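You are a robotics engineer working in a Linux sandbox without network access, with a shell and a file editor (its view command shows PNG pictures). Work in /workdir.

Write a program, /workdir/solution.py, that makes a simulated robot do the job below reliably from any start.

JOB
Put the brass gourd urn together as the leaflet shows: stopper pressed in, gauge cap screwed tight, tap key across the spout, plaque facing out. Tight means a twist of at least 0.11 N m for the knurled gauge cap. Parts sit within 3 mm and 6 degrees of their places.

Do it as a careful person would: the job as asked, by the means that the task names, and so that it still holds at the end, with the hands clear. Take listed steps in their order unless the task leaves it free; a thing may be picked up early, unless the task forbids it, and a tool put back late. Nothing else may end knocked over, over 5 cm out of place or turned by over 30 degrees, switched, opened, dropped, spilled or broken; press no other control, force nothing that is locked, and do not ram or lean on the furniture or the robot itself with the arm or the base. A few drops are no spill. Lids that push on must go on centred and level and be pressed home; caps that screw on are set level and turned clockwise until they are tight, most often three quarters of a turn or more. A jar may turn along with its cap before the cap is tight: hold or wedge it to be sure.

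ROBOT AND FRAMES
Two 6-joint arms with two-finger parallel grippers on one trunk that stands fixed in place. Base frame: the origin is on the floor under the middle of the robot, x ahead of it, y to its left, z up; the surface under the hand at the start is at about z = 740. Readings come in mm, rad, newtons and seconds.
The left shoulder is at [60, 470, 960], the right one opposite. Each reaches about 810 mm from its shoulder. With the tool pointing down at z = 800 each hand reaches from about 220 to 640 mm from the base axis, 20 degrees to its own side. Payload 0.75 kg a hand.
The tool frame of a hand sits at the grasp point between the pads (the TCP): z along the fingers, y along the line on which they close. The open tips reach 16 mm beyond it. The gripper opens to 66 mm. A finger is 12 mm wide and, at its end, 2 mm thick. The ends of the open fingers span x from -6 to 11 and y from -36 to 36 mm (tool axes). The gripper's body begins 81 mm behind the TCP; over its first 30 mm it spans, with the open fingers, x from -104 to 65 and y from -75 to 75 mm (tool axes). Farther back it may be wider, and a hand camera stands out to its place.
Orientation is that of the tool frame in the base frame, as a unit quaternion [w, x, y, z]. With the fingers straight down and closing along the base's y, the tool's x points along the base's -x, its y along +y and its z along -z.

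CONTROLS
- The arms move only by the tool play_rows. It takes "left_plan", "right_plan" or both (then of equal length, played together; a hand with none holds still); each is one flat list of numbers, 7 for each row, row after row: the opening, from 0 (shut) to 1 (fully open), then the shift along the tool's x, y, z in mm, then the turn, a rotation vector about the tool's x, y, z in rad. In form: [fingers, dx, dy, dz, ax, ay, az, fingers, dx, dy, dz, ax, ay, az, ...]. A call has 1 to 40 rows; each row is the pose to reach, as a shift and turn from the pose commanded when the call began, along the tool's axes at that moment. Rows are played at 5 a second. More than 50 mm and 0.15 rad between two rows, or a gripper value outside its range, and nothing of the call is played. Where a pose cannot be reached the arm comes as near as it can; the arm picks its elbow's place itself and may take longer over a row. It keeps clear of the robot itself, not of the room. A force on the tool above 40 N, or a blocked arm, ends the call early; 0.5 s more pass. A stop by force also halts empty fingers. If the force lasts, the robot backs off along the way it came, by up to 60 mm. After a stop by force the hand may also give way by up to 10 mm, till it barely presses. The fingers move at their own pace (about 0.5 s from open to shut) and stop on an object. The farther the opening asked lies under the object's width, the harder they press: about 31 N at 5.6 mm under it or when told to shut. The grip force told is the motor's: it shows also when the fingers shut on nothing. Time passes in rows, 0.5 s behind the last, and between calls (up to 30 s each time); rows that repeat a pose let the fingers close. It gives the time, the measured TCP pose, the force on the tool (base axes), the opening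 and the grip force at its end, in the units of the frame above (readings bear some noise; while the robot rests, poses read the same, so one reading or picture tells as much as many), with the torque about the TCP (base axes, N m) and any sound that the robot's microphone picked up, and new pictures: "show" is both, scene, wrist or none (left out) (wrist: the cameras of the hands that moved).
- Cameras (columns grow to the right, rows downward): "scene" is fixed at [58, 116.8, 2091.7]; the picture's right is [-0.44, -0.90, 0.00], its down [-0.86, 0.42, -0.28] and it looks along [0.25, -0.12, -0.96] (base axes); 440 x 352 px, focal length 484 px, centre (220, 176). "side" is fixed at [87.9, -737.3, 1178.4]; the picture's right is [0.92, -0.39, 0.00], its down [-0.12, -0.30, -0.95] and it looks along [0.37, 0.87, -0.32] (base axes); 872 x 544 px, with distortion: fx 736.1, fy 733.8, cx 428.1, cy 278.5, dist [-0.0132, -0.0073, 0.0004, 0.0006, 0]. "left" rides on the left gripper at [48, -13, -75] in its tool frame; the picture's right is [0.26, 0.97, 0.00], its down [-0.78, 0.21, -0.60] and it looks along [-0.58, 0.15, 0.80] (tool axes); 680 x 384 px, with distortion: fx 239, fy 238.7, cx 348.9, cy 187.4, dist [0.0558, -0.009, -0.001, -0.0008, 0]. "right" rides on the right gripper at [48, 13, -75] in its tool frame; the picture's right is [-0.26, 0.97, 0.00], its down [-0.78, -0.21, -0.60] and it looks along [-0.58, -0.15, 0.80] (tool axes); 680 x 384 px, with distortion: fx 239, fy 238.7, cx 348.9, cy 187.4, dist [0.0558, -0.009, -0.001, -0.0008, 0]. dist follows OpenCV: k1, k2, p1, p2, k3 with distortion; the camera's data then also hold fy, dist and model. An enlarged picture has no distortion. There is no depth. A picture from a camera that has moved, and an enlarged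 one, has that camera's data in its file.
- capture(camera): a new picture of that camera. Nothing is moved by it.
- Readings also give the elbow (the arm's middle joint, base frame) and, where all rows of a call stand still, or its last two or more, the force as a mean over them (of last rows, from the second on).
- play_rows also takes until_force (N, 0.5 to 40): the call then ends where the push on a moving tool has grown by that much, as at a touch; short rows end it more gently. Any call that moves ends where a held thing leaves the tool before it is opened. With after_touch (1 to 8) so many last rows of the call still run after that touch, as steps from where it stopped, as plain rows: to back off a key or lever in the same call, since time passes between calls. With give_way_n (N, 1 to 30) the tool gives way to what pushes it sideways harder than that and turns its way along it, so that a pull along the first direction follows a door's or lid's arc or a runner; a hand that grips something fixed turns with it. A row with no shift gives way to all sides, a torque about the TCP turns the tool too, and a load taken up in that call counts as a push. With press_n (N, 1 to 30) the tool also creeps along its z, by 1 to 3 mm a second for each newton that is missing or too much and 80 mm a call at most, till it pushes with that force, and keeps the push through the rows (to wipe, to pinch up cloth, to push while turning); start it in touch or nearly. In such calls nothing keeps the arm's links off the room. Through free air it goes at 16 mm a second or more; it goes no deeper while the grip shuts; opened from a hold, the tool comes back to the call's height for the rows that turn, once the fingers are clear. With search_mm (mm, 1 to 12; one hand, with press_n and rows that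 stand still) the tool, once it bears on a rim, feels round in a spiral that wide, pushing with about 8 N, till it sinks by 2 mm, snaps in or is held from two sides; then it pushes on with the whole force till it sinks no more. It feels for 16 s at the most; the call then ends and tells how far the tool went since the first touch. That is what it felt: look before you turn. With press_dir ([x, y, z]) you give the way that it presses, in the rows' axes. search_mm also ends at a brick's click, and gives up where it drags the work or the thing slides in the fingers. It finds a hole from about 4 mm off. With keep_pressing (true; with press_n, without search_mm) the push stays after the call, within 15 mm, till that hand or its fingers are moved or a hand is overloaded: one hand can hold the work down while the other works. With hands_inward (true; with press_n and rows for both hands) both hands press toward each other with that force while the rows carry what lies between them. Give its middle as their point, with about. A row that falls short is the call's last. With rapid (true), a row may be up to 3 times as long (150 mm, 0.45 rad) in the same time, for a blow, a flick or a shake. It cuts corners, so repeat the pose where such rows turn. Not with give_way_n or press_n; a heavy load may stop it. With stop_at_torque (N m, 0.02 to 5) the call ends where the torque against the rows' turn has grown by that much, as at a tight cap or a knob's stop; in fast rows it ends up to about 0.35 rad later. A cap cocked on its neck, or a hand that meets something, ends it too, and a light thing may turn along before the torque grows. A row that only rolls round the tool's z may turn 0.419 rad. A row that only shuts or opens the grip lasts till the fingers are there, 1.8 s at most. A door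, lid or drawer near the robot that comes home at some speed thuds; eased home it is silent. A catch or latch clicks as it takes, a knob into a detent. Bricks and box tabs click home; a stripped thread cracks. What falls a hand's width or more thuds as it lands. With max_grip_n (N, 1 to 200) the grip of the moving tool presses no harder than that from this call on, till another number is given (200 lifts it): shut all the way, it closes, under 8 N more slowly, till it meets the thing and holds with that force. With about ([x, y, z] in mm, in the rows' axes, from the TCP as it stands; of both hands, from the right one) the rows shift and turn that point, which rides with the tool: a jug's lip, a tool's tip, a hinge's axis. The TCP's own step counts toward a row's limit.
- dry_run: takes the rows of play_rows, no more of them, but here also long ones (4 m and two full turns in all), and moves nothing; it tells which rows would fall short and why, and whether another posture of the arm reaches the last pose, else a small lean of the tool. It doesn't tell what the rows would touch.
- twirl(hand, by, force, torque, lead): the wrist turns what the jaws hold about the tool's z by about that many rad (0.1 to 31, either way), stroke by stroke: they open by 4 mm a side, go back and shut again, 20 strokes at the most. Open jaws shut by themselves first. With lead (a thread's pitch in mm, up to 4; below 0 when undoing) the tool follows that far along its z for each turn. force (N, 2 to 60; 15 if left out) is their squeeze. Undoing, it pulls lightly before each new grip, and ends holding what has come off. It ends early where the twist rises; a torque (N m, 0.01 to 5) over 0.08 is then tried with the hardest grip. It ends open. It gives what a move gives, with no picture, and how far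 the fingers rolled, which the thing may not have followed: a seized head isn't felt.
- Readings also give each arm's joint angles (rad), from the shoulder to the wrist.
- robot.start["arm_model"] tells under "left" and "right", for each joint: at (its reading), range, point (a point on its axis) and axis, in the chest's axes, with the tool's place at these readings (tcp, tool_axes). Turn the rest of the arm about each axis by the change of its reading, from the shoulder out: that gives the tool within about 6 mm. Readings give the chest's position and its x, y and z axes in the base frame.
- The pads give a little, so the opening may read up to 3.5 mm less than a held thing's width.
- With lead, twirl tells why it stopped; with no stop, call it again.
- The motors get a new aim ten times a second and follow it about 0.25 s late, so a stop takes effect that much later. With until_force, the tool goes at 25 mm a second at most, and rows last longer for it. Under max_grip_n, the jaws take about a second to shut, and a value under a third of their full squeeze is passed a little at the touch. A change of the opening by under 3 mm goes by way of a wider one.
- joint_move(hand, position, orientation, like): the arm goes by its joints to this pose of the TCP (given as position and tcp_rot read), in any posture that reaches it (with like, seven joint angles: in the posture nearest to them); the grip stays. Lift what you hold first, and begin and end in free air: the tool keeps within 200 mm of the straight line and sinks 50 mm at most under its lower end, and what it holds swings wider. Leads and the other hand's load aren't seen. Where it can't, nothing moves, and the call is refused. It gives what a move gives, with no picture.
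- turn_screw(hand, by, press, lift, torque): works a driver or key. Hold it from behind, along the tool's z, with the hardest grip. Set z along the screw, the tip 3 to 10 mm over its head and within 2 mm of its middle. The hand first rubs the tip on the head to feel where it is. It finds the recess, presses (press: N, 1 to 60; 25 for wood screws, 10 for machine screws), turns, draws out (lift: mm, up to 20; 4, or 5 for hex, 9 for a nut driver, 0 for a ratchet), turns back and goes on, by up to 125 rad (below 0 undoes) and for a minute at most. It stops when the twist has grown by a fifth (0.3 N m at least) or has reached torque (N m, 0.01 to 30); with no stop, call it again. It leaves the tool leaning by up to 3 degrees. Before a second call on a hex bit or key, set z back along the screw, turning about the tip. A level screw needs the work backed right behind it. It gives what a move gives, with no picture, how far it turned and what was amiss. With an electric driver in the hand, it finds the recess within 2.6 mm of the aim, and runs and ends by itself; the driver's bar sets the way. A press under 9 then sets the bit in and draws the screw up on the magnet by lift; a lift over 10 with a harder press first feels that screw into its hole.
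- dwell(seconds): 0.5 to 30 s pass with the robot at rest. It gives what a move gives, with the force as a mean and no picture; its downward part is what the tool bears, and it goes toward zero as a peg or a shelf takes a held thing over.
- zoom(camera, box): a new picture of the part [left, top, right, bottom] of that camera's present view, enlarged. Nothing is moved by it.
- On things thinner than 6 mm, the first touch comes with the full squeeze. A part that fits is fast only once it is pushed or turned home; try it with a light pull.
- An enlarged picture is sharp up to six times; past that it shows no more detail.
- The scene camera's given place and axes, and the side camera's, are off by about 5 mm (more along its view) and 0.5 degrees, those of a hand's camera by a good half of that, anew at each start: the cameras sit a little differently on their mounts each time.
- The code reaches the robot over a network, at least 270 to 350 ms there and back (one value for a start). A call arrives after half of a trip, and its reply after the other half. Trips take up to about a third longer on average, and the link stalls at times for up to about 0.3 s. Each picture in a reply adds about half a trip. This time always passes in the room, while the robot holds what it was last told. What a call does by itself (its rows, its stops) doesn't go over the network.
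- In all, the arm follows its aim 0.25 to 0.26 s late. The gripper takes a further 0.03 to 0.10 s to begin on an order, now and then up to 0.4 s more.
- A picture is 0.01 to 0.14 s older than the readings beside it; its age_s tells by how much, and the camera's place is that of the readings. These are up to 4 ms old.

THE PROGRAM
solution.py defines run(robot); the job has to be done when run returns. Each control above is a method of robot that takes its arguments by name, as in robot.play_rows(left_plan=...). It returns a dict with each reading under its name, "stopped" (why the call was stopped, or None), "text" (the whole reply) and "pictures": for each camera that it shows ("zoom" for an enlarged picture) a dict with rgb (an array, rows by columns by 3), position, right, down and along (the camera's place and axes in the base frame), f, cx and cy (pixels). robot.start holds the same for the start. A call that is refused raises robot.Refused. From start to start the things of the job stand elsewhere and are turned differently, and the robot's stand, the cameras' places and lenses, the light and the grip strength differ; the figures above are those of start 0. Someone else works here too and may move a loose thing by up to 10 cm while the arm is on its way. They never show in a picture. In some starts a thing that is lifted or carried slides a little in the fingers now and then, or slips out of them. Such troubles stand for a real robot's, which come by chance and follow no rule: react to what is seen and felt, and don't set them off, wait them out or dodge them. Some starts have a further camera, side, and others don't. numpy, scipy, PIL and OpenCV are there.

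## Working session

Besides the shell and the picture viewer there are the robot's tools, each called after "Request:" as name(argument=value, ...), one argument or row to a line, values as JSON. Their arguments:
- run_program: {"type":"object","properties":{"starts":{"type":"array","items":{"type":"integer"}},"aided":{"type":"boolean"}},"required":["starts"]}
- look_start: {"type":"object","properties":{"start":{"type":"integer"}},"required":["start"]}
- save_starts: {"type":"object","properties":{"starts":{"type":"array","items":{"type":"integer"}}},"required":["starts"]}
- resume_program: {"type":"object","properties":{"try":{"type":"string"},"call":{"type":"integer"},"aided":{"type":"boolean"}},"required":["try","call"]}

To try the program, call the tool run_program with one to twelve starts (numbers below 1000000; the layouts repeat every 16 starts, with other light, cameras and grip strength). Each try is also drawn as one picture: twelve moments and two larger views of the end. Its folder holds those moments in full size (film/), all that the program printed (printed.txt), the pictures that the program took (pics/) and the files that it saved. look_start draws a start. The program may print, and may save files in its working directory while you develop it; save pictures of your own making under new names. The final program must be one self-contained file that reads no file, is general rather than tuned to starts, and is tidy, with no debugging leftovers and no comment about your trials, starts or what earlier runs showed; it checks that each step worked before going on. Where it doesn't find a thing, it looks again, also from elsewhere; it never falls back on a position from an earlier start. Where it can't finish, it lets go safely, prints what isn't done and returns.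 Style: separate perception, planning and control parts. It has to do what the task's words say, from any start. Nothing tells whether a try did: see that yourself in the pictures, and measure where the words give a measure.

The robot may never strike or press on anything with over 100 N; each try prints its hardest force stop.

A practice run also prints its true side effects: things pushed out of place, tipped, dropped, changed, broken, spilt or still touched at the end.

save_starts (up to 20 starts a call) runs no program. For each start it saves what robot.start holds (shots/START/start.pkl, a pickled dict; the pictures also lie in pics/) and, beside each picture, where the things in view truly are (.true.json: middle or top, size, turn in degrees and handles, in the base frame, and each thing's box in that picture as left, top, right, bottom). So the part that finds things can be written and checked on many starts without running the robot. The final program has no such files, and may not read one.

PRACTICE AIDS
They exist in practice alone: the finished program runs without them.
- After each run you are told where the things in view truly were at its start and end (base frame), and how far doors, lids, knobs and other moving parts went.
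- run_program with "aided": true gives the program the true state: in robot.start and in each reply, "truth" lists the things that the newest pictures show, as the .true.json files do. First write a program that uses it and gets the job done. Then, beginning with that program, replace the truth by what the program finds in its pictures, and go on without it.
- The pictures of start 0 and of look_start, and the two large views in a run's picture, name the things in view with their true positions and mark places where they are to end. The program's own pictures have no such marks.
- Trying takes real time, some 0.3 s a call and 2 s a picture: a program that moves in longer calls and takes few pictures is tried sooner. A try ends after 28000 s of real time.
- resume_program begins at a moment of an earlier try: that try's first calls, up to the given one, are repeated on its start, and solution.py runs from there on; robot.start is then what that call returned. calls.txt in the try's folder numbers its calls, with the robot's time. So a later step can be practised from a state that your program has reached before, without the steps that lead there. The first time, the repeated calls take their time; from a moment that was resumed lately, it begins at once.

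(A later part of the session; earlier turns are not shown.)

```bash
cd /workdir && ls -la . src dev && cat build.py && cat src/a_geometry.py
```

```text
.:
total 56
drwxr-xr-x  8 agent agent 4096 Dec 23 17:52 .
drwxr-xr-x 22 root  root  4096 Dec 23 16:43 ..
-rw-r--r--  1 agent agent  302 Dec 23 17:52 build.py
drwxr-xr-x  3 agent agent 4096 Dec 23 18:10 dev
-rw-r--r--  1 agent agent  530 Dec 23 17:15 mont.py
drwxr-xr-x  2 agent agent 4096 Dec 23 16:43 pics
drwxr-xr-x 20 agent agent 4096 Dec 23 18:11 runs
drwxr-xr-x 34 agent agent 4096 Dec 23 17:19 shots
-rw-r--r--  1 agent agent  609 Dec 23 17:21 show.py
-rw-r--r--  1 agent agent 1326 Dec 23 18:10 solution.py
drwxr-xr-x  2 agent agent 4096 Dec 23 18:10 src
drwxr-xr-x  3 agent agent 4096 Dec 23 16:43 start0
-rw-r--r--  1 agent agent 1106 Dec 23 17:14 summ.py

dev:
total 176
drwxr-xr-x 3 agent agent  4096 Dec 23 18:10 .
drwxr-xr-x 8 agent agent  4096 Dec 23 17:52 ..
drwxr-xr-x 2 agent agent  4096 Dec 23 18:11 __pycache__
-rw-r--r-- 1 agent agent   680 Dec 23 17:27 f2.py
-rw-r--r-- 1 agent agent  1005 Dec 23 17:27 f3.py
-rw-r--r-- 1 agent agent  1963 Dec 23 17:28 f4.py
-rw-r--r-- 1 agent agent  1344 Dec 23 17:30 f5.py
-rw-r--r-- 1 agent agent  2615 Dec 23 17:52 feas.py
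-rw-r--r-- 1 agent agent  2447 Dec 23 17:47 fit_finger.py
-rw-r--r-- 1 agent agent  3283 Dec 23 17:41 fit_parts.py
-rw-r--r-- 1 agent agent  3084 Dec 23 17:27 fit_urn.py
-rw-r--r-- 1 agent agent  2769 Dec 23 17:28 fit_urn2.py
-rw-r--r-- 1 agent agent  1572 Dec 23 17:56 fric.py
-rw-r--r-- 1 agent agent  4249 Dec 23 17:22 kin0.py
-rw-r--r-- 1 agent agent  6107 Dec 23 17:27 mfit.py
-rw-r--r-- 1 agent agent   784 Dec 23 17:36 plot.py
-rw-r--r-- 1 agent agent  1042 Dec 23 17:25 rect.py
-rw-r--r-- 1 agent agent   978 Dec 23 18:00 servo_an.py
-rw-r--r-- 1 agent agent   895 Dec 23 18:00 servo_an2.py
-rw-r--r-- 1 agent agent   609 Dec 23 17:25 show.py
-rw-r--r-- 1 agent agent 37849 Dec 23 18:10 sol.py
-rw-r--r-- 1 agent agent  4104 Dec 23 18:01 t_base.py
-rw-r--r-- 1 agent agent  1459 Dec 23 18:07 t_modes.py
-rw-r--r-- 1 agent agent  4104 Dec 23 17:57 t_servo.py
-rw-r--r-- 1 agent agent  1326 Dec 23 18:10 t_servo2.py
-rw-r--r-- 1 agent agent   203 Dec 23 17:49 truth.py
-rw-r--r-- 1 agent agent  1946 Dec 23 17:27 urn1.pkl
-rw-r--r-- 1 agent agent  6193 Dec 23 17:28 urn2.pkl
-rw-r--r-- 1 agent agent  4430 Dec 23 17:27 urnposes.pkl

src:
total 56
drwxr-xr-x 2 agent agent  4096 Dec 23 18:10 .
drwxr-xr-x 8 agent agent  4096 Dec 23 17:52 ..
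-rw-r--r-- 1 agent agent 12639 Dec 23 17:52 a_geometry.py
-rw-r--r-- 1 agent agent  8536 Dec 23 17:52 b_models.py
-rw-r--r-- 1 agent agent  3358 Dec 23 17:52 c_kinematics.py
-rw-r--r-- 1 agent agent  6288 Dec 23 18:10 d_belief.py
-rw-r--r-- 1 agent agent  7020 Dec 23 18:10 h_control.py
import glob,sys
src='\n\n'.join(open(f).read().rstrip()+'\n' for f in sorted(glob.glob('/workdir/src/[a-z]_*.py')))
open('/workdir/dev/sol.py','w').write(src)
if len(sys.argv)>1:
    open('/workdir/solution.py','w').write(src if sys.argv[1]=='final' else open(f'/workdir/dev/{sys.argv[1]}.py').read())
"""Assembles the brass gourd urn with two arms, guided by their cameras."""
import itertools
from dataclasses import dataclass

import cv2
import numpy as np
from scipy.spatial import ConvexHull

# ======================================================================
# Geometry: poses are 4 x 4 matrices, lengths mm, angles rad
# ======================================================================

UP = np.array([0.0, 0.0, 1.0])
DEG = np.pi / 180


def unit(v):
    v = np.asarray(v, float)
    return v / np.maximum(np.linalg.norm(v, axis=-1, keepdims=True), 1e-12)


def rot(vector):
    return cv2.Rodrigues(np.asarray(vector, float))[0]


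def rot_vector(R):
    w = 0.5 * np.array([R[2, 1] - R[1, 2], R[0, 2] - R[2, 0], R[1, 0] - R[0, 1]])
    sine, cosine = np.linalg.norm(w), 0.5 * (np.trace(R) - 1)
    if cosine < -0.99:
        return cv2.Rodrigues(np.ascontiguousarray(R))[0].ravel()
    return w if sine < 1e-9 else w * np.arctan2(sine, cosine) / sine


def rot_x(a):
    c, s = np.cos(a), np.sin(a)
    return np.array([[1, 0, 0], [0, c, -s], [0, s, c]])


def rot_y(a):
    c, s = np.cos(a), np.sin(a)
    return np.array([[c, 0, s], [0, 1, 0], [-s, 0, c]])


def rot_z(a):
    c, s = np.cos(a), np.sin(a)
    return np.array([[c, -s, 0], [s, c, 0], [0, 0, 1]])


def pose(R=None, p=(0, 0, 0)):
    T = np.eye(4)
    if R is not None:
        T[:3, :3] = R
    T[:3, 3] = p
    return T


def shift(x, y, z):
    return pose(None, (x, y, z))


def inverse(T):
    return pose(T[:3, :3].T, -T[:3, :3].T @ T[:3, 3])


def apply(T, points):
    return np.asarray(points, float) @ T[:3, :3].T + T[:3, 3]


def from_six(v):
    return pose(rot(v[3:]), v[:3])


def to_six(T):
    return np.concatenate([T[:3, 3], rot_vector(T[:3, :3])])


def adjoint(T):
    """Turns a small move in the pose's own axes into a twist of its parent's frame."""
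    A = np.zeros((6, 6))
    A[:3, :3] = A[3:, 3:] = T[:3, :3]
    A[:3, 3:] = np.cross(T[:3, 3], T[:3, :3].T).T
    return A


def spin(angle):
    return pose(rot_z(angle))


def raised(T, height):
    return shift(0, 0, height) @ T


def between(A, B, part):
    return pose(A[:3, :3] @ rot(part * rot_vector(A[:3, :3].T @ B[:3, :3])), A[:3, 3] + part * (B - A)[:3, 3])


def wrap(angle, period=2 * np.pi):
    return (angle + period / 2) % period - period / 2


def heading(T):
    return np.arctan2(T[1, 0], T[0, 0])


def lean(T):
    """Angle between a pose's z axis and the vertical."""
    return np.arccos(np.clip(T[2, 2], -1, 1))


def spread(counts):
    """For items with these sample counts: each sample's item and its fraction along it."""
    item = np.repeat(np.arange(len(counts)), counts)
    first = np.repeat(np.cumsum(counts) - counts, counts)
    return item, (np.arange(len(item)) - first + 0.5) / counts[item]


class Lathe:
    """Solid of revolution. The profile (r, z) runs counter-clockwise; `soft` vertices draw
    no crease, `marks` are vertices that carry a printed line."""

    def __init__(self, profile, frame=None, paint="brass", soft=(), marks=()):
        self.frame = np.eye(4) if frame is None else frame
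        self.paint = paint
        self.start = np.array(profile, float)
        self.run = np.roll(self.start, -1, 0) - self.start
        self.length = np.linalg.norm(self.run, axis=1)
        self.normal = np.column_stack([self.run[:, 1], -self.run[:, 0]]) / self.length[:, None]
        before = np.roll(self.normal, 1, 0)
        self.turn = np.arctan2(before[:, 0] * self.normal[:, 1] - before[:, 1] * self.normal[:, 0],
                               np.sum(before * self.normal, 1))
        self.bisector = unit(before + self.normal)
        self.crease = np.abs(self.turn) > 55 * DEG
        self.crease[list(soft)] = False
        self.crease[list(marks)] = True
        low, high = self.start[:, 1].min(), self.start[:, 1].max()
        self.centre = apply(self.frame, (0, 0, (low + high) / 2))
        self.radius = np.hypot(self.start[:, 0], self.start[:, 1] - (low + high) / 2).max()
        self.corner = np.array([0, low - 30])
        cells = np.round(2 * (self.start - self.corner)).astype(np.int32)
        inside = cv2.fillPoly(np.zeros(cells.max(0)[::-1] + 60, np.uint8), [cells], 1)
        self.field = (cv2.distanceTransform(1 - inside, cv2.DIST_L2, 0) - cv2.distanceTransform(inside, cv2.DIST_L2, 0)
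                      + inside) / 2

    def distance(self, points):
        p = apply(inverse(self.frame), points)
        cell = 2 * (np.column_stack([np.hypot(p[:, 0], p[:, 1]), p[:, 2]]) - self.corner)
        held = np.clip(cell, 0, np.array(self.field.shape[::-1]) - 1)
        column, row = np.round(held).astype(int).T
        return self.field[row, column] + 0.4 * np.linalg.norm(cell - held, axis=1)

    def surface(self, step):
        """Points and outward normals all over the solid."""
        index, along = spread(np.ceil(self.length / step).astype(int))
        r = self.start[index, 0] + self.run[index, 0] * along
        ring, part = spread(np.ceil(2 * np.pi * r / step).astype(int))
        where = index[ring], along[ring], 2 * np.pi * part
        return self.place(*where), self.directions(*where)[1]

    def place(self, index, along, azimuth):
        r, z = (self.start[index] + self.run[index] * along[:, None]).T
        return apply(self.frame, np.column_stack([r * np.cos(azimuth), r * np.sin(azimuth), z]))

    def pick(self, eye, step):
        """Chooses samples on the creases and the outline as seen from `eye`."""
        eye = apply(inverse(self.frame), eye)
        distance, bearing = np.hypot(eye[0], eye[1]), np.arctan2(eye[1], eye[0])
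        (r, z), (nr, nz) = self.start.T, self.normal.T
        level = nr * r + nz * (z - eye[2])
        ring, part = spread(np.where(r > 0, np.maximum(2 * np.pi * r / step, 8), 0).astype(int))
        across = distance * np.cos(2 * np.pi * part)
        front, front_before = nr[ring] * across > level[ring], nr[ring - 1] * across > level[ring - 1]
        rim = (front != front_before) & (self.turn[ring] > 0)
        keep = rim | (front & front_before & self.crease[ring])
        grazed = (nr > 1e-3) & (np.abs(level) < nr * distance)
        side, along = spread(np.where(grazed, np.round(self.length / step), 0).astype(int))
        offset = np.arccos(np.clip(level[side] / (nr[side] * distance), -1, 1))
        where = (np.concatenate([ring[keep], side, side]),
                 np.concatenate([np.zeros(keep.sum()), along, along]),
                 bearing + np.concatenate([2 * np.pi * part[keep], offset, -offset]))
        return where, np.concatenate([rim[keep], np.ones(2 * len(side), bool)])

    def directions(self, index, along, azimuth):
        """Tangents and outward normals of the samples."""
        c, s, on_ring = np.cos(azimuth), np.sin(azimuth), (along == 0)[:, None]
        dr, dz = (self.run[index] / self.length[index, None]).T
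        nr, nz = np.where(on_ring, self.bisector[index], self.normal[index]).T
        tangent = np.where(on_ring, np.column_stack([-s, c, 0 * c]), np.column_stack([dr * c, dr * s, dz]))
        return tangent @ self.frame[:3, :3].T, np.column_stack([nr * c, nr * s, nz]) @ self.frame[:3, :3].T

    def first_hit(self, eye, points):
        """Where each ray from the eye (0) through its point (1) first meets the solid."""
        back = inverse(self.frame)
        eye = apply(back, eye)
        ray = apply(back, points) - eye
        (r, z), (nr, nz) = self.start.T, self.normal.T
        level, dz = nr * r + nz * (z - eye[2]), ray[:, 2:]
        a = nr ** 2 * np.sum(ray[:, :2] ** 2, 1)[:, None] - (nz * dz) ** 2
        b = nr ** 2 * (ray[:, :2] @ eye[:2])[:, None] + level * nz * dz
        c = nr ** 2 * (eye[:2] @ eye[:2]) - level ** 2
        square = np.where(np.abs(nr) < 1e-6, 0, b * b - a * c)
        best = np.full(len(ray), np.inf)
        for sign in (-1, 1):
            t = (-b + sign * np.sqrt(np.abs(square))) / np.where(np.abs(a) < 1e-12, 1e-12, a)
            hit_r = np.hypot(eye[0] + t * ray[:, :1], eye[1] + t * ray[:, 1:2]) - r
            hit_z = eye[2] + t * dz - z
            along = (hit_r * self.run[:, 0] + hit_z * self.run[:, 1]) / self.length ** 2
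            good = (square >= 0) & (t > 0) & (along >= 0) & (along <= 1) & (np.abs(hit_r * nr + hit_z * nz) < 0.01)
            best = np.minimum(best, np.where(good, t, np.inf).min(1))
        return best


class Block:
    """Convex solid, the hull of the given corners."""

    def __init__(self, corners, frame=None, paint="brass"):
        self.corners = np.array(corners, float) if frame is None else apply(frame, corners)
        self.paint = paint
        hull = ConvexHull(self.corners)
        self.planes, self.faces = hull.equations, self.corners[hull.simplices]
        self.sides = np.unique(self.planes.round(6), axis=0)
        edges = [(*np.delete(hull.simplices[f], k), f, g)
                 for f, row in enumerate(hull.neighbors) for k, g in enumerate(row)
                 if f < g and self.planes[f, :3] @ self.planes[g, :3] < 0.9999]
        self.a, self.b, self.f, self.g = np.array(edges).T
        self.length = np.linalg.norm(self.corners[self.a] - self.corners[self.b], axis=1)
        self.crease = np.sum(self.planes[self.f, :3] * self.planes[self.g, :3], 1) < 0.5
        self.centre = (self.corners.min(0) + self.corners.max(0)) / 2
        self.radius = np.linalg.norm(self.corners - self.centre, axis=1).max()

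    def distance(self, points):
        return (points @ self.sides[:, :3].T + self.sides[:, 3]).max(1)

    def surface(self, step):
        points, normals = [], []
        for face, plane in zip(self.faces, self.planes):
            n = int(np.linalg.norm(face - np.roll(face, 1, 0), axis=1).max() / step * 1.5) + 1
            mix = np.array([(i, j, n - i - j) for i in range(n + 1) for j in range(n + 1 - i)]) / n
            points.append(mix @ face)
            normals.append(np.tile(plane[:3], (len(mix), 1)))
        points, normals = np.vstack([self.corners] + points), np.vstack([unit(self.corners - self.centre)] + normals)
        _, first = np.unique(np.floor(points / step), axis=0, return_index=True)
        return points[first], normals[first]

    def place(self, index, along):
        return self.corners[self.a[index]] * (1 - along[:, None]) + self.corners[self.b[index]] * along[:, None]

    def pick(self, eye, step):
        front = self.planes[:, :3] @ eye + self.planes[:, 3] > 0
        rim = front[self.f] != front[self.g]
        shown = (rim | (front[self.f] & self.crease)) & (self.length > 2)
        index, along = spread(np.where(shown, np.round(self.length / step), 0).astype(int))
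        return (index, along), rim[index]

    def directions(self, index, along):
        return (unit(self.corners[self.b[index]] - self.corners[self.a[index]]),
                unit(self.planes[self.f[index], :3] + self.planes[self.g[index], :3]))

    def first_hit(self, eye, points):
        height = self.sides[:, :3] @ eye + self.sides[:, 3]
        rate = (points - eye) @ self.sides[:, :3].T
        t = -height / np.where(np.abs(rate) < 1e-9, 1e-9, rate)
        enter, leave = np.where(rate < -1e-9, t, 0).max(1), np.where(rate >= -1e-9, t, np.inf).min(1)
        return np.where((enter < leave) & (enter > 0), enter, np.inf)


def box(xs, ys, zs, frame=None, paint="brass", rounded=0.0):
    corners = np.array(list(itertools.product(xs, ys, zs)), float)
    if rounded:
        out = np.sign(corners - corners.mean(0))
        ways = unit([w for w in itertools.product((0, 1), repeat=3) if any(w)])
        corners = np.concatenate([corners + rounded * out * (w - 1) for w in ways])
    return Block(corners, frame, paint)


def rod(start, end, radius):
    way = unit(np.subtract(end, start))
    side = unit(np.cross(way, UP if abs(way[2]) < 0.9 else (1, 0, 0)))
    ring = [radius * (np.cos(a) * side + np.sin(a) * np.cross(way, side)) for a in np.arange(6) * np.pi / 3]
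    return Block([np.add(p, r) for p in (start, end) for r in ring], paint="dark")


def first_hits(solids, eye, points):
    """Per ray from the eye through a point: the nearest hit (1 is the point) and the solid's number."""
    ray = points - eye
    way = unit(ray)
    best, which = np.full(len(points), np.inf), np.full(len(points), -1)
    for number, solid in enumerate(solids):
        to_centre = solid.centre - eye
        near = np.flatnonzero(to_centre @ to_centre - (way @ to_centre) ** 2 < solid.radius ** 2)
        if len(near):
            t = solid.first_hit(eye, points[near])
            closer = t < best[near]
            best[near[closer]], which[near[closer]] = t[closer], number
    return best, which
```

```bash
cd /workdir && cat src/b_models.py src/c_kinematics.py
```

```text
# ======================================================================
# Models: the shapes of the kit, its surroundings and the grippers
# ======================================================================

TABLE_Z = 740.0
TAP_R, GAUGE_R, HOLDER_R, HOLDER_BEARING = 98.5, 96.5, 100.2, -135 * DEG


class Shape:
    """A rigid group of solids. Its origin is the middle of its foot, with z up."""

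    def __init__(self, solids, round_=False, step=5.0):
        self.solids, self.round = solids, round_
        self.cloud = np.vstack([s.surface(step)[0] for s in solids])
        self.low, self.high = self.cloud.min(0), self.cloud.max(0)
        self.centre = (self.low + self.high) / 2
        self.radius = np.linalg.norm(self.cloud - self.centre, axis=1).max()

    def distance(self, points, cap):
        """Signed distances of the points from the shape, as far as they are under `cap`."""
        best = np.full(len(points), float(cap))
        near = np.flatnonzero(np.maximum(self.low - points, points - self.high).max(1) < cap)
        for solid in self.solids if len(near) else ():
            close = near[np.linalg.norm(points[near] - solid.centre, axis=1) < solid.radius + cap]
            best[close] = np.minimum(best[close], solid.distance(points[close]))
        return best


def urn_shape():
    belly = [(0, 17), (41, 17), (41, 24), (46.4, 28), (51.6, 32), (56.6, 36), (63.2, 44), (67.2, 52), (70, 60),
             (71.9, 70), (71.5, 80), (69, 90), (65.2, 100), (60.8, 108), (54.2, 116), (46.3, 122), (38.2, 128),
             (34, 131), (28, 131), (28, 23), (0, 23)]
    tap, gauge, holder = shift(0, -TAP_R, 0), shift(GAUGE_R, 0, 0), spin(HOLDER_BEARING)
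    pipe = pose(rot_x(np.pi / 2), (0, 0, 52.4))
    solids = [
        Lathe([(0, 0), (76, 0), (76, 15.9), (73.8, 18.1), (0, 18.1)], paint="wood"),
        Lathe(belly, soft=(1, 17, 18, 19)),
        Lathe([(28.6, 130.7), (36.1, 130.7), (36.1, 136), (30.1, 136), (30.1, 148), (28.6, 148)], soft=(0,)),
        Lathe([(0, 39.9), (12.4, 39.9), (12.4, 65.5), (8.9, 65.5), (7.5, 62.5), (7.5, 41), (0, 41)], tap,
              soft=(5,), marks=(3,)),
        Lathe([(0, 55), (5.4, 55), (5.4, 87), (0, 87)], pipe, soft=(1, 2)),
        Lathe([(0, 110), (4.9, 110), (4.9, 121), (0, 121)], pipe, soft=(1, 2)),
        Lathe([(0, 37.3), (4.9, 37.3), (4.9, 45.4), (0, 45.4)], shift(0, -128.1, 0), soft=(2,)),
        Lathe([(6.8, 103.8), (13.5, 103.8), (13.5, 109.8), (9.2, 109.8), (9.2, 117.9), (7.7, 117.9), (6.8, 116)],
              gauge, marks=(5,)),
        Lathe([(0, 44.5), (10.6, 44.5), (10.6, 59.5), (8.8, 59.5), (7, 56.5), (7, 47), (0, 47)], gauge,
              soft=(5,), marks=(3,)),
        box((55, 84), (-4.3, 4.3), (103.8, 108.9)),
        box((50, 87), (-4.3, 4.3), (48, 52.1)),
        box((60, 109.2), (-29, 29), (3.4, 10.9), holder, "wood")]
    for side in (1, -1):
        solids.append(box((93.6, 106.9), (26.4 * side, 29 * side), (10.9, 27.2), holder))
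        for x, inward in ((93.6, 1), (106.9, -1)):
            lip = ((0, 10.9), (3, 10.9), (3, 20), (1, 27.2), (0, 27.2))
            solids.append(Block([(x + inward * t, side * y, z) for t, z in lip for y in (22.1, 26.4)], holder))
    return Shape(solids, step=8)


def turned(*profiles):
    return Shape([Lathe(profile, paint=paint, **rest) for profile, paint, rest in profiles], round_=True)


def leaflet_shape():
    board = pose(rot_y(30 * DEG))
    return Shape([box((0, 2), (-210, 210), (0, 305), board, "pale")], step=25)


SHAPES = {
    "urn": urn_shape(),
    "rack": Shape([box((-25, 125), (-18, 18), (0, 21.7), paint="wood")], step=8),
    "stand": Shape([box((-19.5, 19.5), (-16, 16), (0, 4), paint="wood")]
                   + [box((7.4 * a, 19.5 * a), (3.6 * b, 16 * b), (4, 13.7), paint="wood")
                      for a in (1, -1) for b in (1, -1)]),
    "leaflet": leaflet_shape(),
    "stem": turned(([(0, 0), (21.5, 0), (23, 2), (23, 5), (6.5, 15), (5, 17.5), (5, 81.8), (11, 81.8), (11, 84.8),
                     (5, 84.8), (5, 160.5), (2, 165), (0, 165)], "steel", dict(soft=(4, 5, 6, 9)))),
    "basket": turned(([(5.7, 0), (22.4, 0), (24.95, 3.5), (24.95, 37.9), (24.95, 55), (23.3, 55), (23.3, 3),
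                       (7.15, 3), (7.15, 50), (5.65, 50)], "steel", dict(marks=(3,)))),
    "disc": turned(([(5.7, 0), (24.95, 0), (24.95, 3), (11, 3), (11, 17), (5.7, 17)], "steel", {})),
    "dome": turned(([(31, 0), (35.1, 0), (35.1, 12), (38.4, 16), (41.7, 20), (45.6, 25), (48.3, 31), (49.3, 37),
                     (49.2, 44), (47.9, 52), (44.5, 60), (37.6, 68), (27.1, 76), (19.3, 82), (16.5, 87),
                     (16.5, 104), (14.7, 104), (14, 100), (14, 80), (31, 55)], "brass", dict(marks=(2,)))),
    "stopper": turned(([(0, 0), (11, 0), (15, 10), (0, 10)], "dark", dict(soft=(2,))),
                      ([(0, 10), (17.9, 10), (17.9, 13.6), (13, 15.8), (8, 17.5), (8, 27.7), (10.3, 31.3),
                        (10.3, 33.4), (8, 37.5), (0, 39)], "brass", dict(soft=range(3, 9), marks=(2,)))),
    "cap": turned(([(9.3, 0), (13.55, 0), (13.55, 34.9), (10.8, 36.8), (0, 37), (0, 30), (9.3, 30)],
                   "brass", dict(marks=(2,)))),
    "key": Shape([Lathe([(0, 0), (5.5, 0), (6.9, 2), (6.9, 24.6), (9, 24.7), (5, 27.8), (5, 33), (0, 33)],
                        soft=(3, 5, 6)),
                  box((-20.1, 20.1), (-6, 6), (31.8, 46.8), paint="dark", rounded=3.0)]),
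    "tube": turned(([(0, 0), (5, 0), (6, 2)] + [(6, 22.5 + 10 * k) for k in range(5)] + [(6, 88), (5, 90), (0, 90)],
                    "pale", dict(marks=range(3, 8), soft=(9,)))),
    "plaque": Shape([box((-24.8, 24.8), (-3, 3), (0, 43.7), paint="red")]),
}


@dataclass(frozen=True)
class Grip:
    height: float               # of the held point, on the part's axis
    width: float
    bearings: tuple = None      # ways the tool may point, in the part's axes; None: any


@dataclass(frozen=True)
class Part:
    name: str
    seat: np.ndarray            # its finished pose, in the urn's axes
    mouths: tuple               # heights above the seat at which it has to find an opening
    grips: tuple
    mass: float
    drop: float = 0.0           # it is let go this far above the seat, where the fingers cannot follow


ALONG, ACROSS = (0, np.pi), (np.pi / 2, -np.pi / 2)
PARTS = {part.name: part for part in (
    Part("stem", shift(0, 0, 23), (125,), (Grip(150, 10),), 0.05),
    Part("basket", shift(0, 0, 107.8), (80.2,), (Grip(49, 50),), 0.04, drop=4),
    Part("disc", shift(0, 0, 162.8), (25.2,), (Grip(13, 22),), 0.03),
    Part("dome", shift(0, 0, 136), (52, 12), (Grip(98, 33),), 0.15),
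    Part("stopper", shift(0, 0, 230), (10,), (Grip(26, 18),), 0.03),
    Part("key", shift(0, -TAP_R, 40.8), (24.7,), (Grip(40, 12, ALONG), Grip(40, 40, ACROSS)), 0.03),
    Part("tube", shift(GAUGE_R, 0, 47), (70.9, 12.5), (Grip(83, 12),), 0.02),
    Part("cap", shift(GAUGE_R, 0, 110), (27, 8), (Grip(27, 27),), 0.03),
    Part("plaque", spin(HOLDER_BEARING) @ shift(HOLDER_R, 0, 10.9) @ spin(np.pi / 2), (16.3,),
         (Grip(35, 6, ALONG), Grip(35, 50, ACROSS)), 0.02))}

FULL_OPENING = 66.0
PAD = np.array([3.0, 0.0, 8.0])     # where a part is held, in the tool's axes


def finger_solids(side):
    """One finger of a shut gripper: the wedge, the knuckle and the carriage."""
    sections = ((16, (-1.6, 8.5), (-0.4, 0.4)), (-35, (-19.2, 18.7), (4.3, 22.8)))
    return [Block([(x, side * y, z) for z, xs, ys in sections for x in xs for y in ys], paint="dark"),
            Lathe([(0, 6), (8.3, 6), (8.3, 25.5), (0, 25.5)], pose(rot_x(-side * np.pi / 2), (18.6, 0, -48.7)), "dark"),
            box((-24, 19), (5 * side, 26 * side), (-72, -38), paint="dark")]


FINGERS = {side: Shape(finger_solids(side), step=6) for side in (1, -1)}
FINGERTIPS = {side: Shape([Block([(x, side * y, z) for z, xs, ys in ((16, (-1.6, 8.5), (0, 1.5)),
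                                                                     (-4, (-8.5, 12.5), (1.4, 9.2)))
                                  for x in xs for y in ys])], step=2.5) for side in (1, -1)}
PALM = [Shape([solid], step=10) for solid in (
    box((-27, 27), (-76, 76), (-102, -73), paint="dark"),
    box((-45, 28), (-26, 26), (-150, -102), paint="dark"),
    box((-28, 28), (-32, 32), (-222, -150), paint="dark"),
    Block([(x, y, z) for x, z in ((-118, -118), (-104, -86), (-70, -106), (-78, -138), (-45, -138), (-45, -118))
           for y in (-25, 25)], paint="dark"))]
LENS = {side: Shape([box((44, 66), (-1 * -side, -27 * side), (-97, -72), paint="dark")], step=8) for side in (1, -1)}
# ======================================================================
# Kinematics of one arm
# ======================================================================

UPPER_ARM, FOREARM, HAND_LENGTH = np.array([60.0, 0, 300]), 300.0, 199.7
TOOL_AXES = np.array([[0, 0, 1.0], [0, 1, 0], [-1, 0, 0]])
LOW_LIMIT = np.array([-2.9, -1.7, 0.15, -2.9, 0.22, -2.95])
HIGH_LIMIT = np.array([2.9, 1.17, 2.9, 2.9, 1.8, 2.95])


def tool_pose(point, bearing, tilt, flipped=False):
    """The tool with its pads at `point`, leaning by `tilt` from straight down toward `bearing`.
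    The jaws close level; the camera is on the lower side unless flipped."""
    R = rot_z(bearing) @ rot_y(np.pi / 2 - tilt) @ TOOL_AXES @ rot_z(np.pi * flipped)
    return pose(R, point) @ shift(*-PAD)


class Kinematics:
    def __init__(self, shoulder):
        self.shoulder = np.asarray(shoulder, float)

    def chain(self, q):
        """The tool's pose, and each joint's axis and place."""
        base = rot_z(q[0])
        elbow = self.shoulder + base @ rot_y(q[1]) @ UPPER_ARM
        forearm = base @ rot_y(q[1] + q[2] - np.pi / 2)
        wrist = elbow + FOREARM * forearm[:, 0]
        hand = forearm @ rot_x(q[3]) @ rot_y(q[4])
        axes = np.array([UP, base[:, 1], base[:, 1], forearm[:, 0], hand[:, 1], hand[:, 0]])
        places = np.array([self.shoulder, self.shoulder, elbow, wrist, wrist, wrist])
        return pose(hand @ rot_x(q[5]) @ TOOL_AXES, wrist + HAND_LENGTH * hand[:, 0]), axes, places

    def tool(self, q):
        return self.chain(q)[0]

    def twists(self, q):
        """6 x 6: the twist that each joint gives."""
        _, axes, places = self.chain(q)
        return np.vstack([np.cross(places, axes).T, axes.T])

    def weight_torques(self, q, load=0.0):
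        """The torque (N m) with which gravity turns each joint."""
        T, axes, places = self.chain(q)
        masses = ((0.8, 2, 0.3 * places[1] + 0.7 * places[2]), (0.75, 4, 0.5 * (places[2] + places[3])),
                  (0.7, 6, apply(T, (-10, 0, -130))), (load, 6, T[:3, 3]))
        torques = np.zeros(6)
        for mass, joints, centre in masses:
            torques[:joints] -= 9.81e-3 * mass * np.cross(axes, centre - places)[:joints, 2]
        return torques

    def solve(self, T, slack=0.0):
        """Joint angles for the pose, elbow up; None beyond the working range widened by `slack`."""
        hand = T[:3, :3] @ TOOL_AXES.T
        x, y, z = T[:3, 3] - HAND_LENGTH * hand[:, 0] - self.shoulder
        upper, out = np.linalg.norm(UPPER_ARM), np.hypot(x, y)
        span = np.hypot(out, z)
        if not 100 < span < upper + FOREARM - 0.5:
            return None
        slope = np.arctan2(out, z) - np.arccos((upper ** 2 + span ** 2 - FOREARM ** 2) / (2 * upper * span))
        pitch = np.arctan2(upper * np.cos(slope) - z, out - upper * np.sin(slope))
        waist, shoulder = np.arctan2(y, x), slope - np.arctan2(UPPER_ARM[0], UPPER_ARM[2])
        M = (rot_z(waist) @ rot_y(pitch)).T @ hand
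        q = np.array([waist, shoulder, pitch + np.pi / 2 - shoulder, np.arctan2(M[1, 0], -M[2, 0]),
                      np.arccos(np.clip(M[0, 0], -1, 1)), np.arctan2(M[0, 1], M[0, 2])])
        strained = span > upper + FOREARM - 18 + 100 * slack
        return None if strained or np.any(q < LOW_LIMIT - slack) or np.any(q > HIGH_LIMIT + slack) else q
```

```bash
cd /workdir && cat src/d_belief.py src/h_control.py
```

```text
# ======================================================================
# Perception I: one joint estimate of all poses and of the arms' and cameras' errors
# ======================================================================


class Belief:
    """Kalman filter over the small errors of every frame."""

    def __init__(self):
        self.cov = np.zeros((0, 0))
        self.frames = []

    def enrol(self, frame, sigma):
        size = len(self.cov)
        self.cov = np.pad(self.cov, (0, len(sigma)))
        self.cov[size:, size:] = np.diag(np.square(sigma))
        self.frames.append(frame)
        return slice(size, len(self.cov))

    def relation(self, camera, thing):
        """The thing's pose in the camera's axes, and how it depends on the errors."""
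        return inverse(camera.pose) @ thing.pose, adjoint(inverse(thing.pose)) @ (thing.jacobian() - camera.jacobian())

    def observe(self, camera, thing, seen, info, pull):
        """Takes in a measured relation: quadratic cost with `info` and `pull` about the pose `seen`."""
        applied = np.zeros(len(self.cov))
        for _ in range(3):
            now, J = self.relation(camera, thing)
            gain = self.cov @ J.T @ np.linalg.inv(np.eye(6) + info @ J @ self.cov @ J.T)
            total = gain @ (pull - info @ (to_six(inverse(seen) @ now) - J @ applied))
            for frame in self.frames:
                frame.correct((total - applied)[frame.span])
            applied = total
        self.cov -= gain @ info @ J @ self.cov
        self.cov = (self.cov + self.cov.T) / 2


def sigmas(level, height, tilt, turn):
    return np.array([level, level, height, tilt * DEG, tilt * DEG, turn * DEG])


class Frame:
    """A pose held relative to a parent frame (None: the robot's base)."""

    def __init__(self, belief, parent, local, sigma):
        self.belief, self.parent, self.local = belief, parent, local
        self.span = belief.enrol(self, sigma)

    @property
    def pose(self):
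        return self.local if self.parent is None else self.parent.pose @ self.local

    def jacobian(self):
        J = np.zeros((6, len(self.belief.cov))) if self.parent is None else self.parent.jacobian()
        J[:, self.span] += adjoint(self.pose)
        return J

    def correct(self, error):
        self.local = self.local @ from_six(error)

    def doubt(self, sigma, about=None):
        """Covariance, in the frame's axes, of a move given in the axes of the pose `about`."""
        A = np.eye(6) if about is None else adjoint(inverse(self.pose) @ about)
        return A @ np.diag(np.square(sigma)) @ A.T

    def loosen(self, cov):
        self.belief.cov[self.span, self.span] += cov

    def put(self, parent, T, sigma, about=None):
        """Starts afresh at the base-frame pose T."""
        self.parent, self.local = parent, inverse(parent.pose) @ T
        self.belief.cov[self.span, :] = self.belief.cov[:, self.span] = 0
        self.loosen(self.doubt(sigma, about))

    def hand_to(self, parent):
        """Changes the parent and keeps all that is known."""
        T, F = self.pose, np.eye(len(self.belief.cov))
        F[self.span] = adjoint(inverse(T)) @ (self.jacobian() - parent.jacobian())
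        self.belief.cov = F @ self.belief.cov @ F.T
        self.parent, self.local = parent, inverse(parent.pose) @ T


class Thing(Frame):
    def __init__(self, belief, name):
        super().__init__(belief, None, np.eye(4), np.zeros(6))
        self.name, self.shape = name, SHAPES[name]
        self.known = False


class Hand:
    """Where a gripper truly is: the joint readings, plus joint offsets, bending under weight
    and a remainder that changes as the arm moves on."""

    REMAINDER = np.array([0.9, 0.9, 0.9, 0.25 * DEG, 0.25 * DEG, 0.25 * DEG])

    def __init__(self, belief, name, kinematics, q):
        self.belief, self.name, self.kinematics = belief, name, kinematics
        self.side = 1 if name == "left" else -1
        self.errors = np.zeros(18)
        self.span = belief.enrol(self, np.concatenate([
            np.array([1.5, 1.5, 1.5, 2.5, 2.5, 2.5, 0, 0.2, 0.4, 1.5, 1.0, 0]) * DEG, self.REMAINDER]))
        self.opening, self.load, self.camera = FULL_OPENING, 0.0, None
        self.q = self.q_looked = q
        self.correct(0)

    def bent(self, q):
        return q + self.errors[:6] + self.errors[6:12] * self.kinematics.weight_torques(q, self.load)

    def pose_at(self, q):
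        return self.kinematics.tool(self.bent(q)) @ from_six(self.errors[12:])

    def joints_for(self, T, slack=0.0):
        """The joint readings at which the tool is truly at T."""
        q = self.kinematics.solve(T @ inverse(from_six(self.errors[12:])), slack)
        return None if q is None else 2 * q - self.bent(q)

    def read(self, q):
        self.q = q
        self.pose = self.pose_at(q)

    def correct(self, error):
        self.errors += error
        self.read(self.q)

    def jacobian(self):
        twists = self.kinematics.twists(self.bent(self.q))
        J = np.zeros((6, len(self.belief.cov)))
        J[:, self.span] = np.hstack([twists, twists * self.kinematics.weight_torques(self.q, self.load),
                                     adjoint(self.pose)])
        return J

    def age(self):
        """Lets the remainder fade by the way that the arm has gone since the last picture."""
        way = np.linalg.norm((self.q - self.q_looked) * (1, 1, 1, 0.5, 0.5, 0.3))
        kept = np.exp(-(way / 0.6) ** 2 - 0.015 * (way > 0.002))
        last, cov = slice(self.span.stop - 6, self.span.stop), self.belief.cov
        cov[last, :] *= kept
        cov[:, last] *= kept
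        cov[last, last] += np.diag((1 - kept ** 2) * self.REMAINDER ** 2)
        self.errors[12:] *= kept
        self.q_looked = self.q
        self.read(self.q)

    def pieces(self, opening=None):
        """The gripper's shapes with their places in the tool's axes."""
        half = (self.opening if opening is None else opening) / 2
        return ([(FINGERS[side], shift(0, side * half, 0)) for side in (1, -1)]
                + [(shape, np.eye(4)) for shape in PALM + [LENS[self.side]]])

    def links(self, q=None):
        """Shoulder, elbow and wrist."""
        return self.kinematics.chain(self.bent(self.q if q is None else q))[2][1:4]
# ======================================================================
# Control: bringing a soft arm with joint friction to an exact pose
# ======================================================================


class Stopped(Exception):
    """The robot ended a move early."""


def quaternion(T):
    turn = rot_vector(T[:3, :3])
    angle = np.linalg.norm(turn)
    return [float(np.cos(angle / 2)), *map(float, np.sin(angle / 2) * unit(turn))]


def joint_readings(reply, name):
    mirror = -1 if name == "left" else 1
    return np.delete(reply[name + "_joint angles"], 2) * (mirror, 1, 1, mirror, 1, mirror)


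class Arm:
    """Each joint rests anywhere within a friction band about its sagged aim. The band's middle
    and half-width are learned from every move, and the aims are set ahead by them."""

    SAG = np.array([0, 3.0, 2.5, 35, 15, 60]) * 1e-3        # rad per N m
    BAND = np.array([5.5, 10, 8, 4.5, 5, 6]) * 1e-3         # rad
    STIFFNESS = np.array([43, 265, 227, 10.4, 37, 10.4])    # N m per rad

    def __init__(self, robot, hand):
        self.robot, self.hand, self.kinematics = robot, hand, hand.kinematics
        self.aim = self.kinematics.tool(hand.q)
        self.jaw_aim = 1.0
        self.friction = np.column_stack([np.zeros(6), self.BAND])
        self.friction_cov = np.array([np.diag([4e-3, 2e-3]) ** 2] * 6)
        self.reply = robot.start

    def take(self, reply):
        self.reply = reply
        self.hand.read(joint_readings(reply, self.hand.name))
        self.hand.opening = reply[self.hand.name + "_width"]

    def offset(self, q):
        return self.SAG * self.kinematics.weight_torques(q, self.hand.load) + self.friction[:, 0]

    def play(self, aims, **options):
        for first in range(0, len(aims), 40):
            batch, back = aims[first:first + 40], inverse(self.aim)
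            plan = [float(x) for T in batch for x in (self.jaw_aim, *to_six(back @ T))]
            self.take(self.robot.play_rows(**{self.hand.name + "_plan": plan}, **options))
            self.aim = batch[-1]
            if self.reply["stopped"]:
                self.aim = self.kinematics.tool(self.hand.q - self.offset(self.hand.q))
                raise Stopped(self.reply["stopped"])

    def drive(self, aims, **options):
        """Plays the aims, with rows put in where a step is too long, and learns from the outcome."""
        before, rows = self.hand.q, []
        for A, B in zip([self.aim] + aims, aims):
            step = to_six(inverse(A) @ B)
            count = int(max(np.linalg.norm(step[:3]) / 45, np.linalg.norm(step[3:]) / 0.14)) + 1
            rows += [between(A, B, k / count) for k in range(1, count)] + [B]
        self.play(rows, **options)
        self.learn(before)

    def learn(self, before):
        q, aimed = self.hand.q, self.kinematics.solve(self.aim, slack=0.3)
        if aimed is None:
            return
        lag, moved = q - aimed - self.offset(q), q - before
        self.friction_cov[:, 0, 0] += (5e-4 + 4e-3 * min(np.abs(moved).max() / 0.2, 1)) ** 2
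        for j, (cov, state) in enumerate(zip(self.friction_cov, self.friction)):
            pulled = -np.sign(lag[j])
            if abs(lag[j]) > state[1] or (0.002 < abs(moved[j]) < 0.1 and abs(lag[j] - moved[j]) > 0):
                way = pulled if abs(lag[j]) > state[1] else np.sign(moved[j])
                row = np.array([1, -way])
                gain = cov @ row / (row @ cov @ row + 1.5e-3 ** 2)
                state += gain * (lag[j] + way * state[1])
                cov -= np.outer(gain, row @ cov)
        self.friction[:, 0] = np.clip(self.friction[:, 0], -0.016, 0.016)
        self.friction[:, 1] = np.clip(self.friction[:, 1], 0.5 * self.BAND, 1.5 * self.BAND)

    def reset_aim(self):
        """Makes the robot's own aim and the one kept here agree again. In free air only."""
        try:
            self.take(self.robot.joint_move(hand=self.hand.name, position=[float(x) for x in self.aim[:3, 3]],
                                            orientation=quaternion(self.aim)))
        except self.robot.Refused:
            pass

    def travel(self, stations, pace=1.0, **options):
        """Goes through the joint readings `stations`, straight in joint space."""
        path = [self.hand.q]
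        for goal in stations:
            start, steps = path[-1], np.linspace(0, 1, 6)
            poses = [self.kinematics.tool(start + (goal - start) * s) for s in steps]
            moves = np.array([to_six(inverse(A) @ B) for A, B in zip(poses, poses[1:])])
            size = 5 * max(np.linalg.norm(moves[:, :3], axis=1).max() / 38,
                           np.linalg.norm(moves[:, 3:], axis=1).max() / 0.12, np.abs(goal - start).max() / 0.8)
            count = int(size / pace) + 1
            path += [start + (goal - start) * k / count for k in range(1, count + 1)]
        path.insert(-1, 0.25 * path[-2] + 0.75 * path[-1])
        aims, pull = [], np.zeros(6)
        for before, q in zip(path, path[1:]):
            pull = np.clip(pull + 3 * (q - before), -self.friction[:, 1], self.friction[:, 1])
            aims.append(self.kinematics.tool(q - self.offset(q) + pull))
        self.drive(aims + aims[-1:], **options)

    def slide(self, point, goal, step=5.0, **options):
        """Shifts the tool without a turn, so that `point` (tool's axes) goes straight to `goal`."""
        q, aim, band = self.hand.q, self.aim, self.friction[:, 1]
        start, aims = apply(self.hand.pose, point), []
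        count = int(np.linalg.norm(goal - start) / step) + 2
        for k in range(1, count + 1):
            aimed = self.kinematics.solve(aim, slack=0.3)
            if aimed is None:
                break
            twists, here = self.kinematics.twists(q), apply(self.hand.pose_at(q), point)
            speeds = twists[:3] + np.cross(twists[3:].T, here).T
            per_shift = np.linalg.inv(self.kinematics.twists(aimed))[:, :3]
            lag, wanted, move = aimed + self.offset(q) - q, start + (goal - start) * k / count - here, np.zeros(3)
            for _ in range(200):
                pull = lag + per_shift @ move
                change = pull - np.clip(pull, -band, band)
                miss = wanted - speeds @ change
                if miss @ miss < 0.15 ** 2:
                    break
                move += 0.6 * miss
            q, aim = q + change, shift(*move) @ aim
            aims.append(aim)
        if aims:
            self.drive(aims, **options)

    def settle(self, point, goal, within=0.6, tries=6):
        """Slides until the point is at the goal; gives what is left of the way."""
        for _ in range(tries):
            if np.linalg.norm(goal - apply(self.hand.pose, point)) < within:
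                break
            self.slide(point, goal)
        return goal - apply(self.hand.pose, point)

    def jaws(self, opening, force=200):
        self.jaw_aim = float(np.clip(opening / FULL_OPENING, 0, 1))
        self.play([self.aim] * 3, max_grip_n=force)
        return self.hand.opening
```

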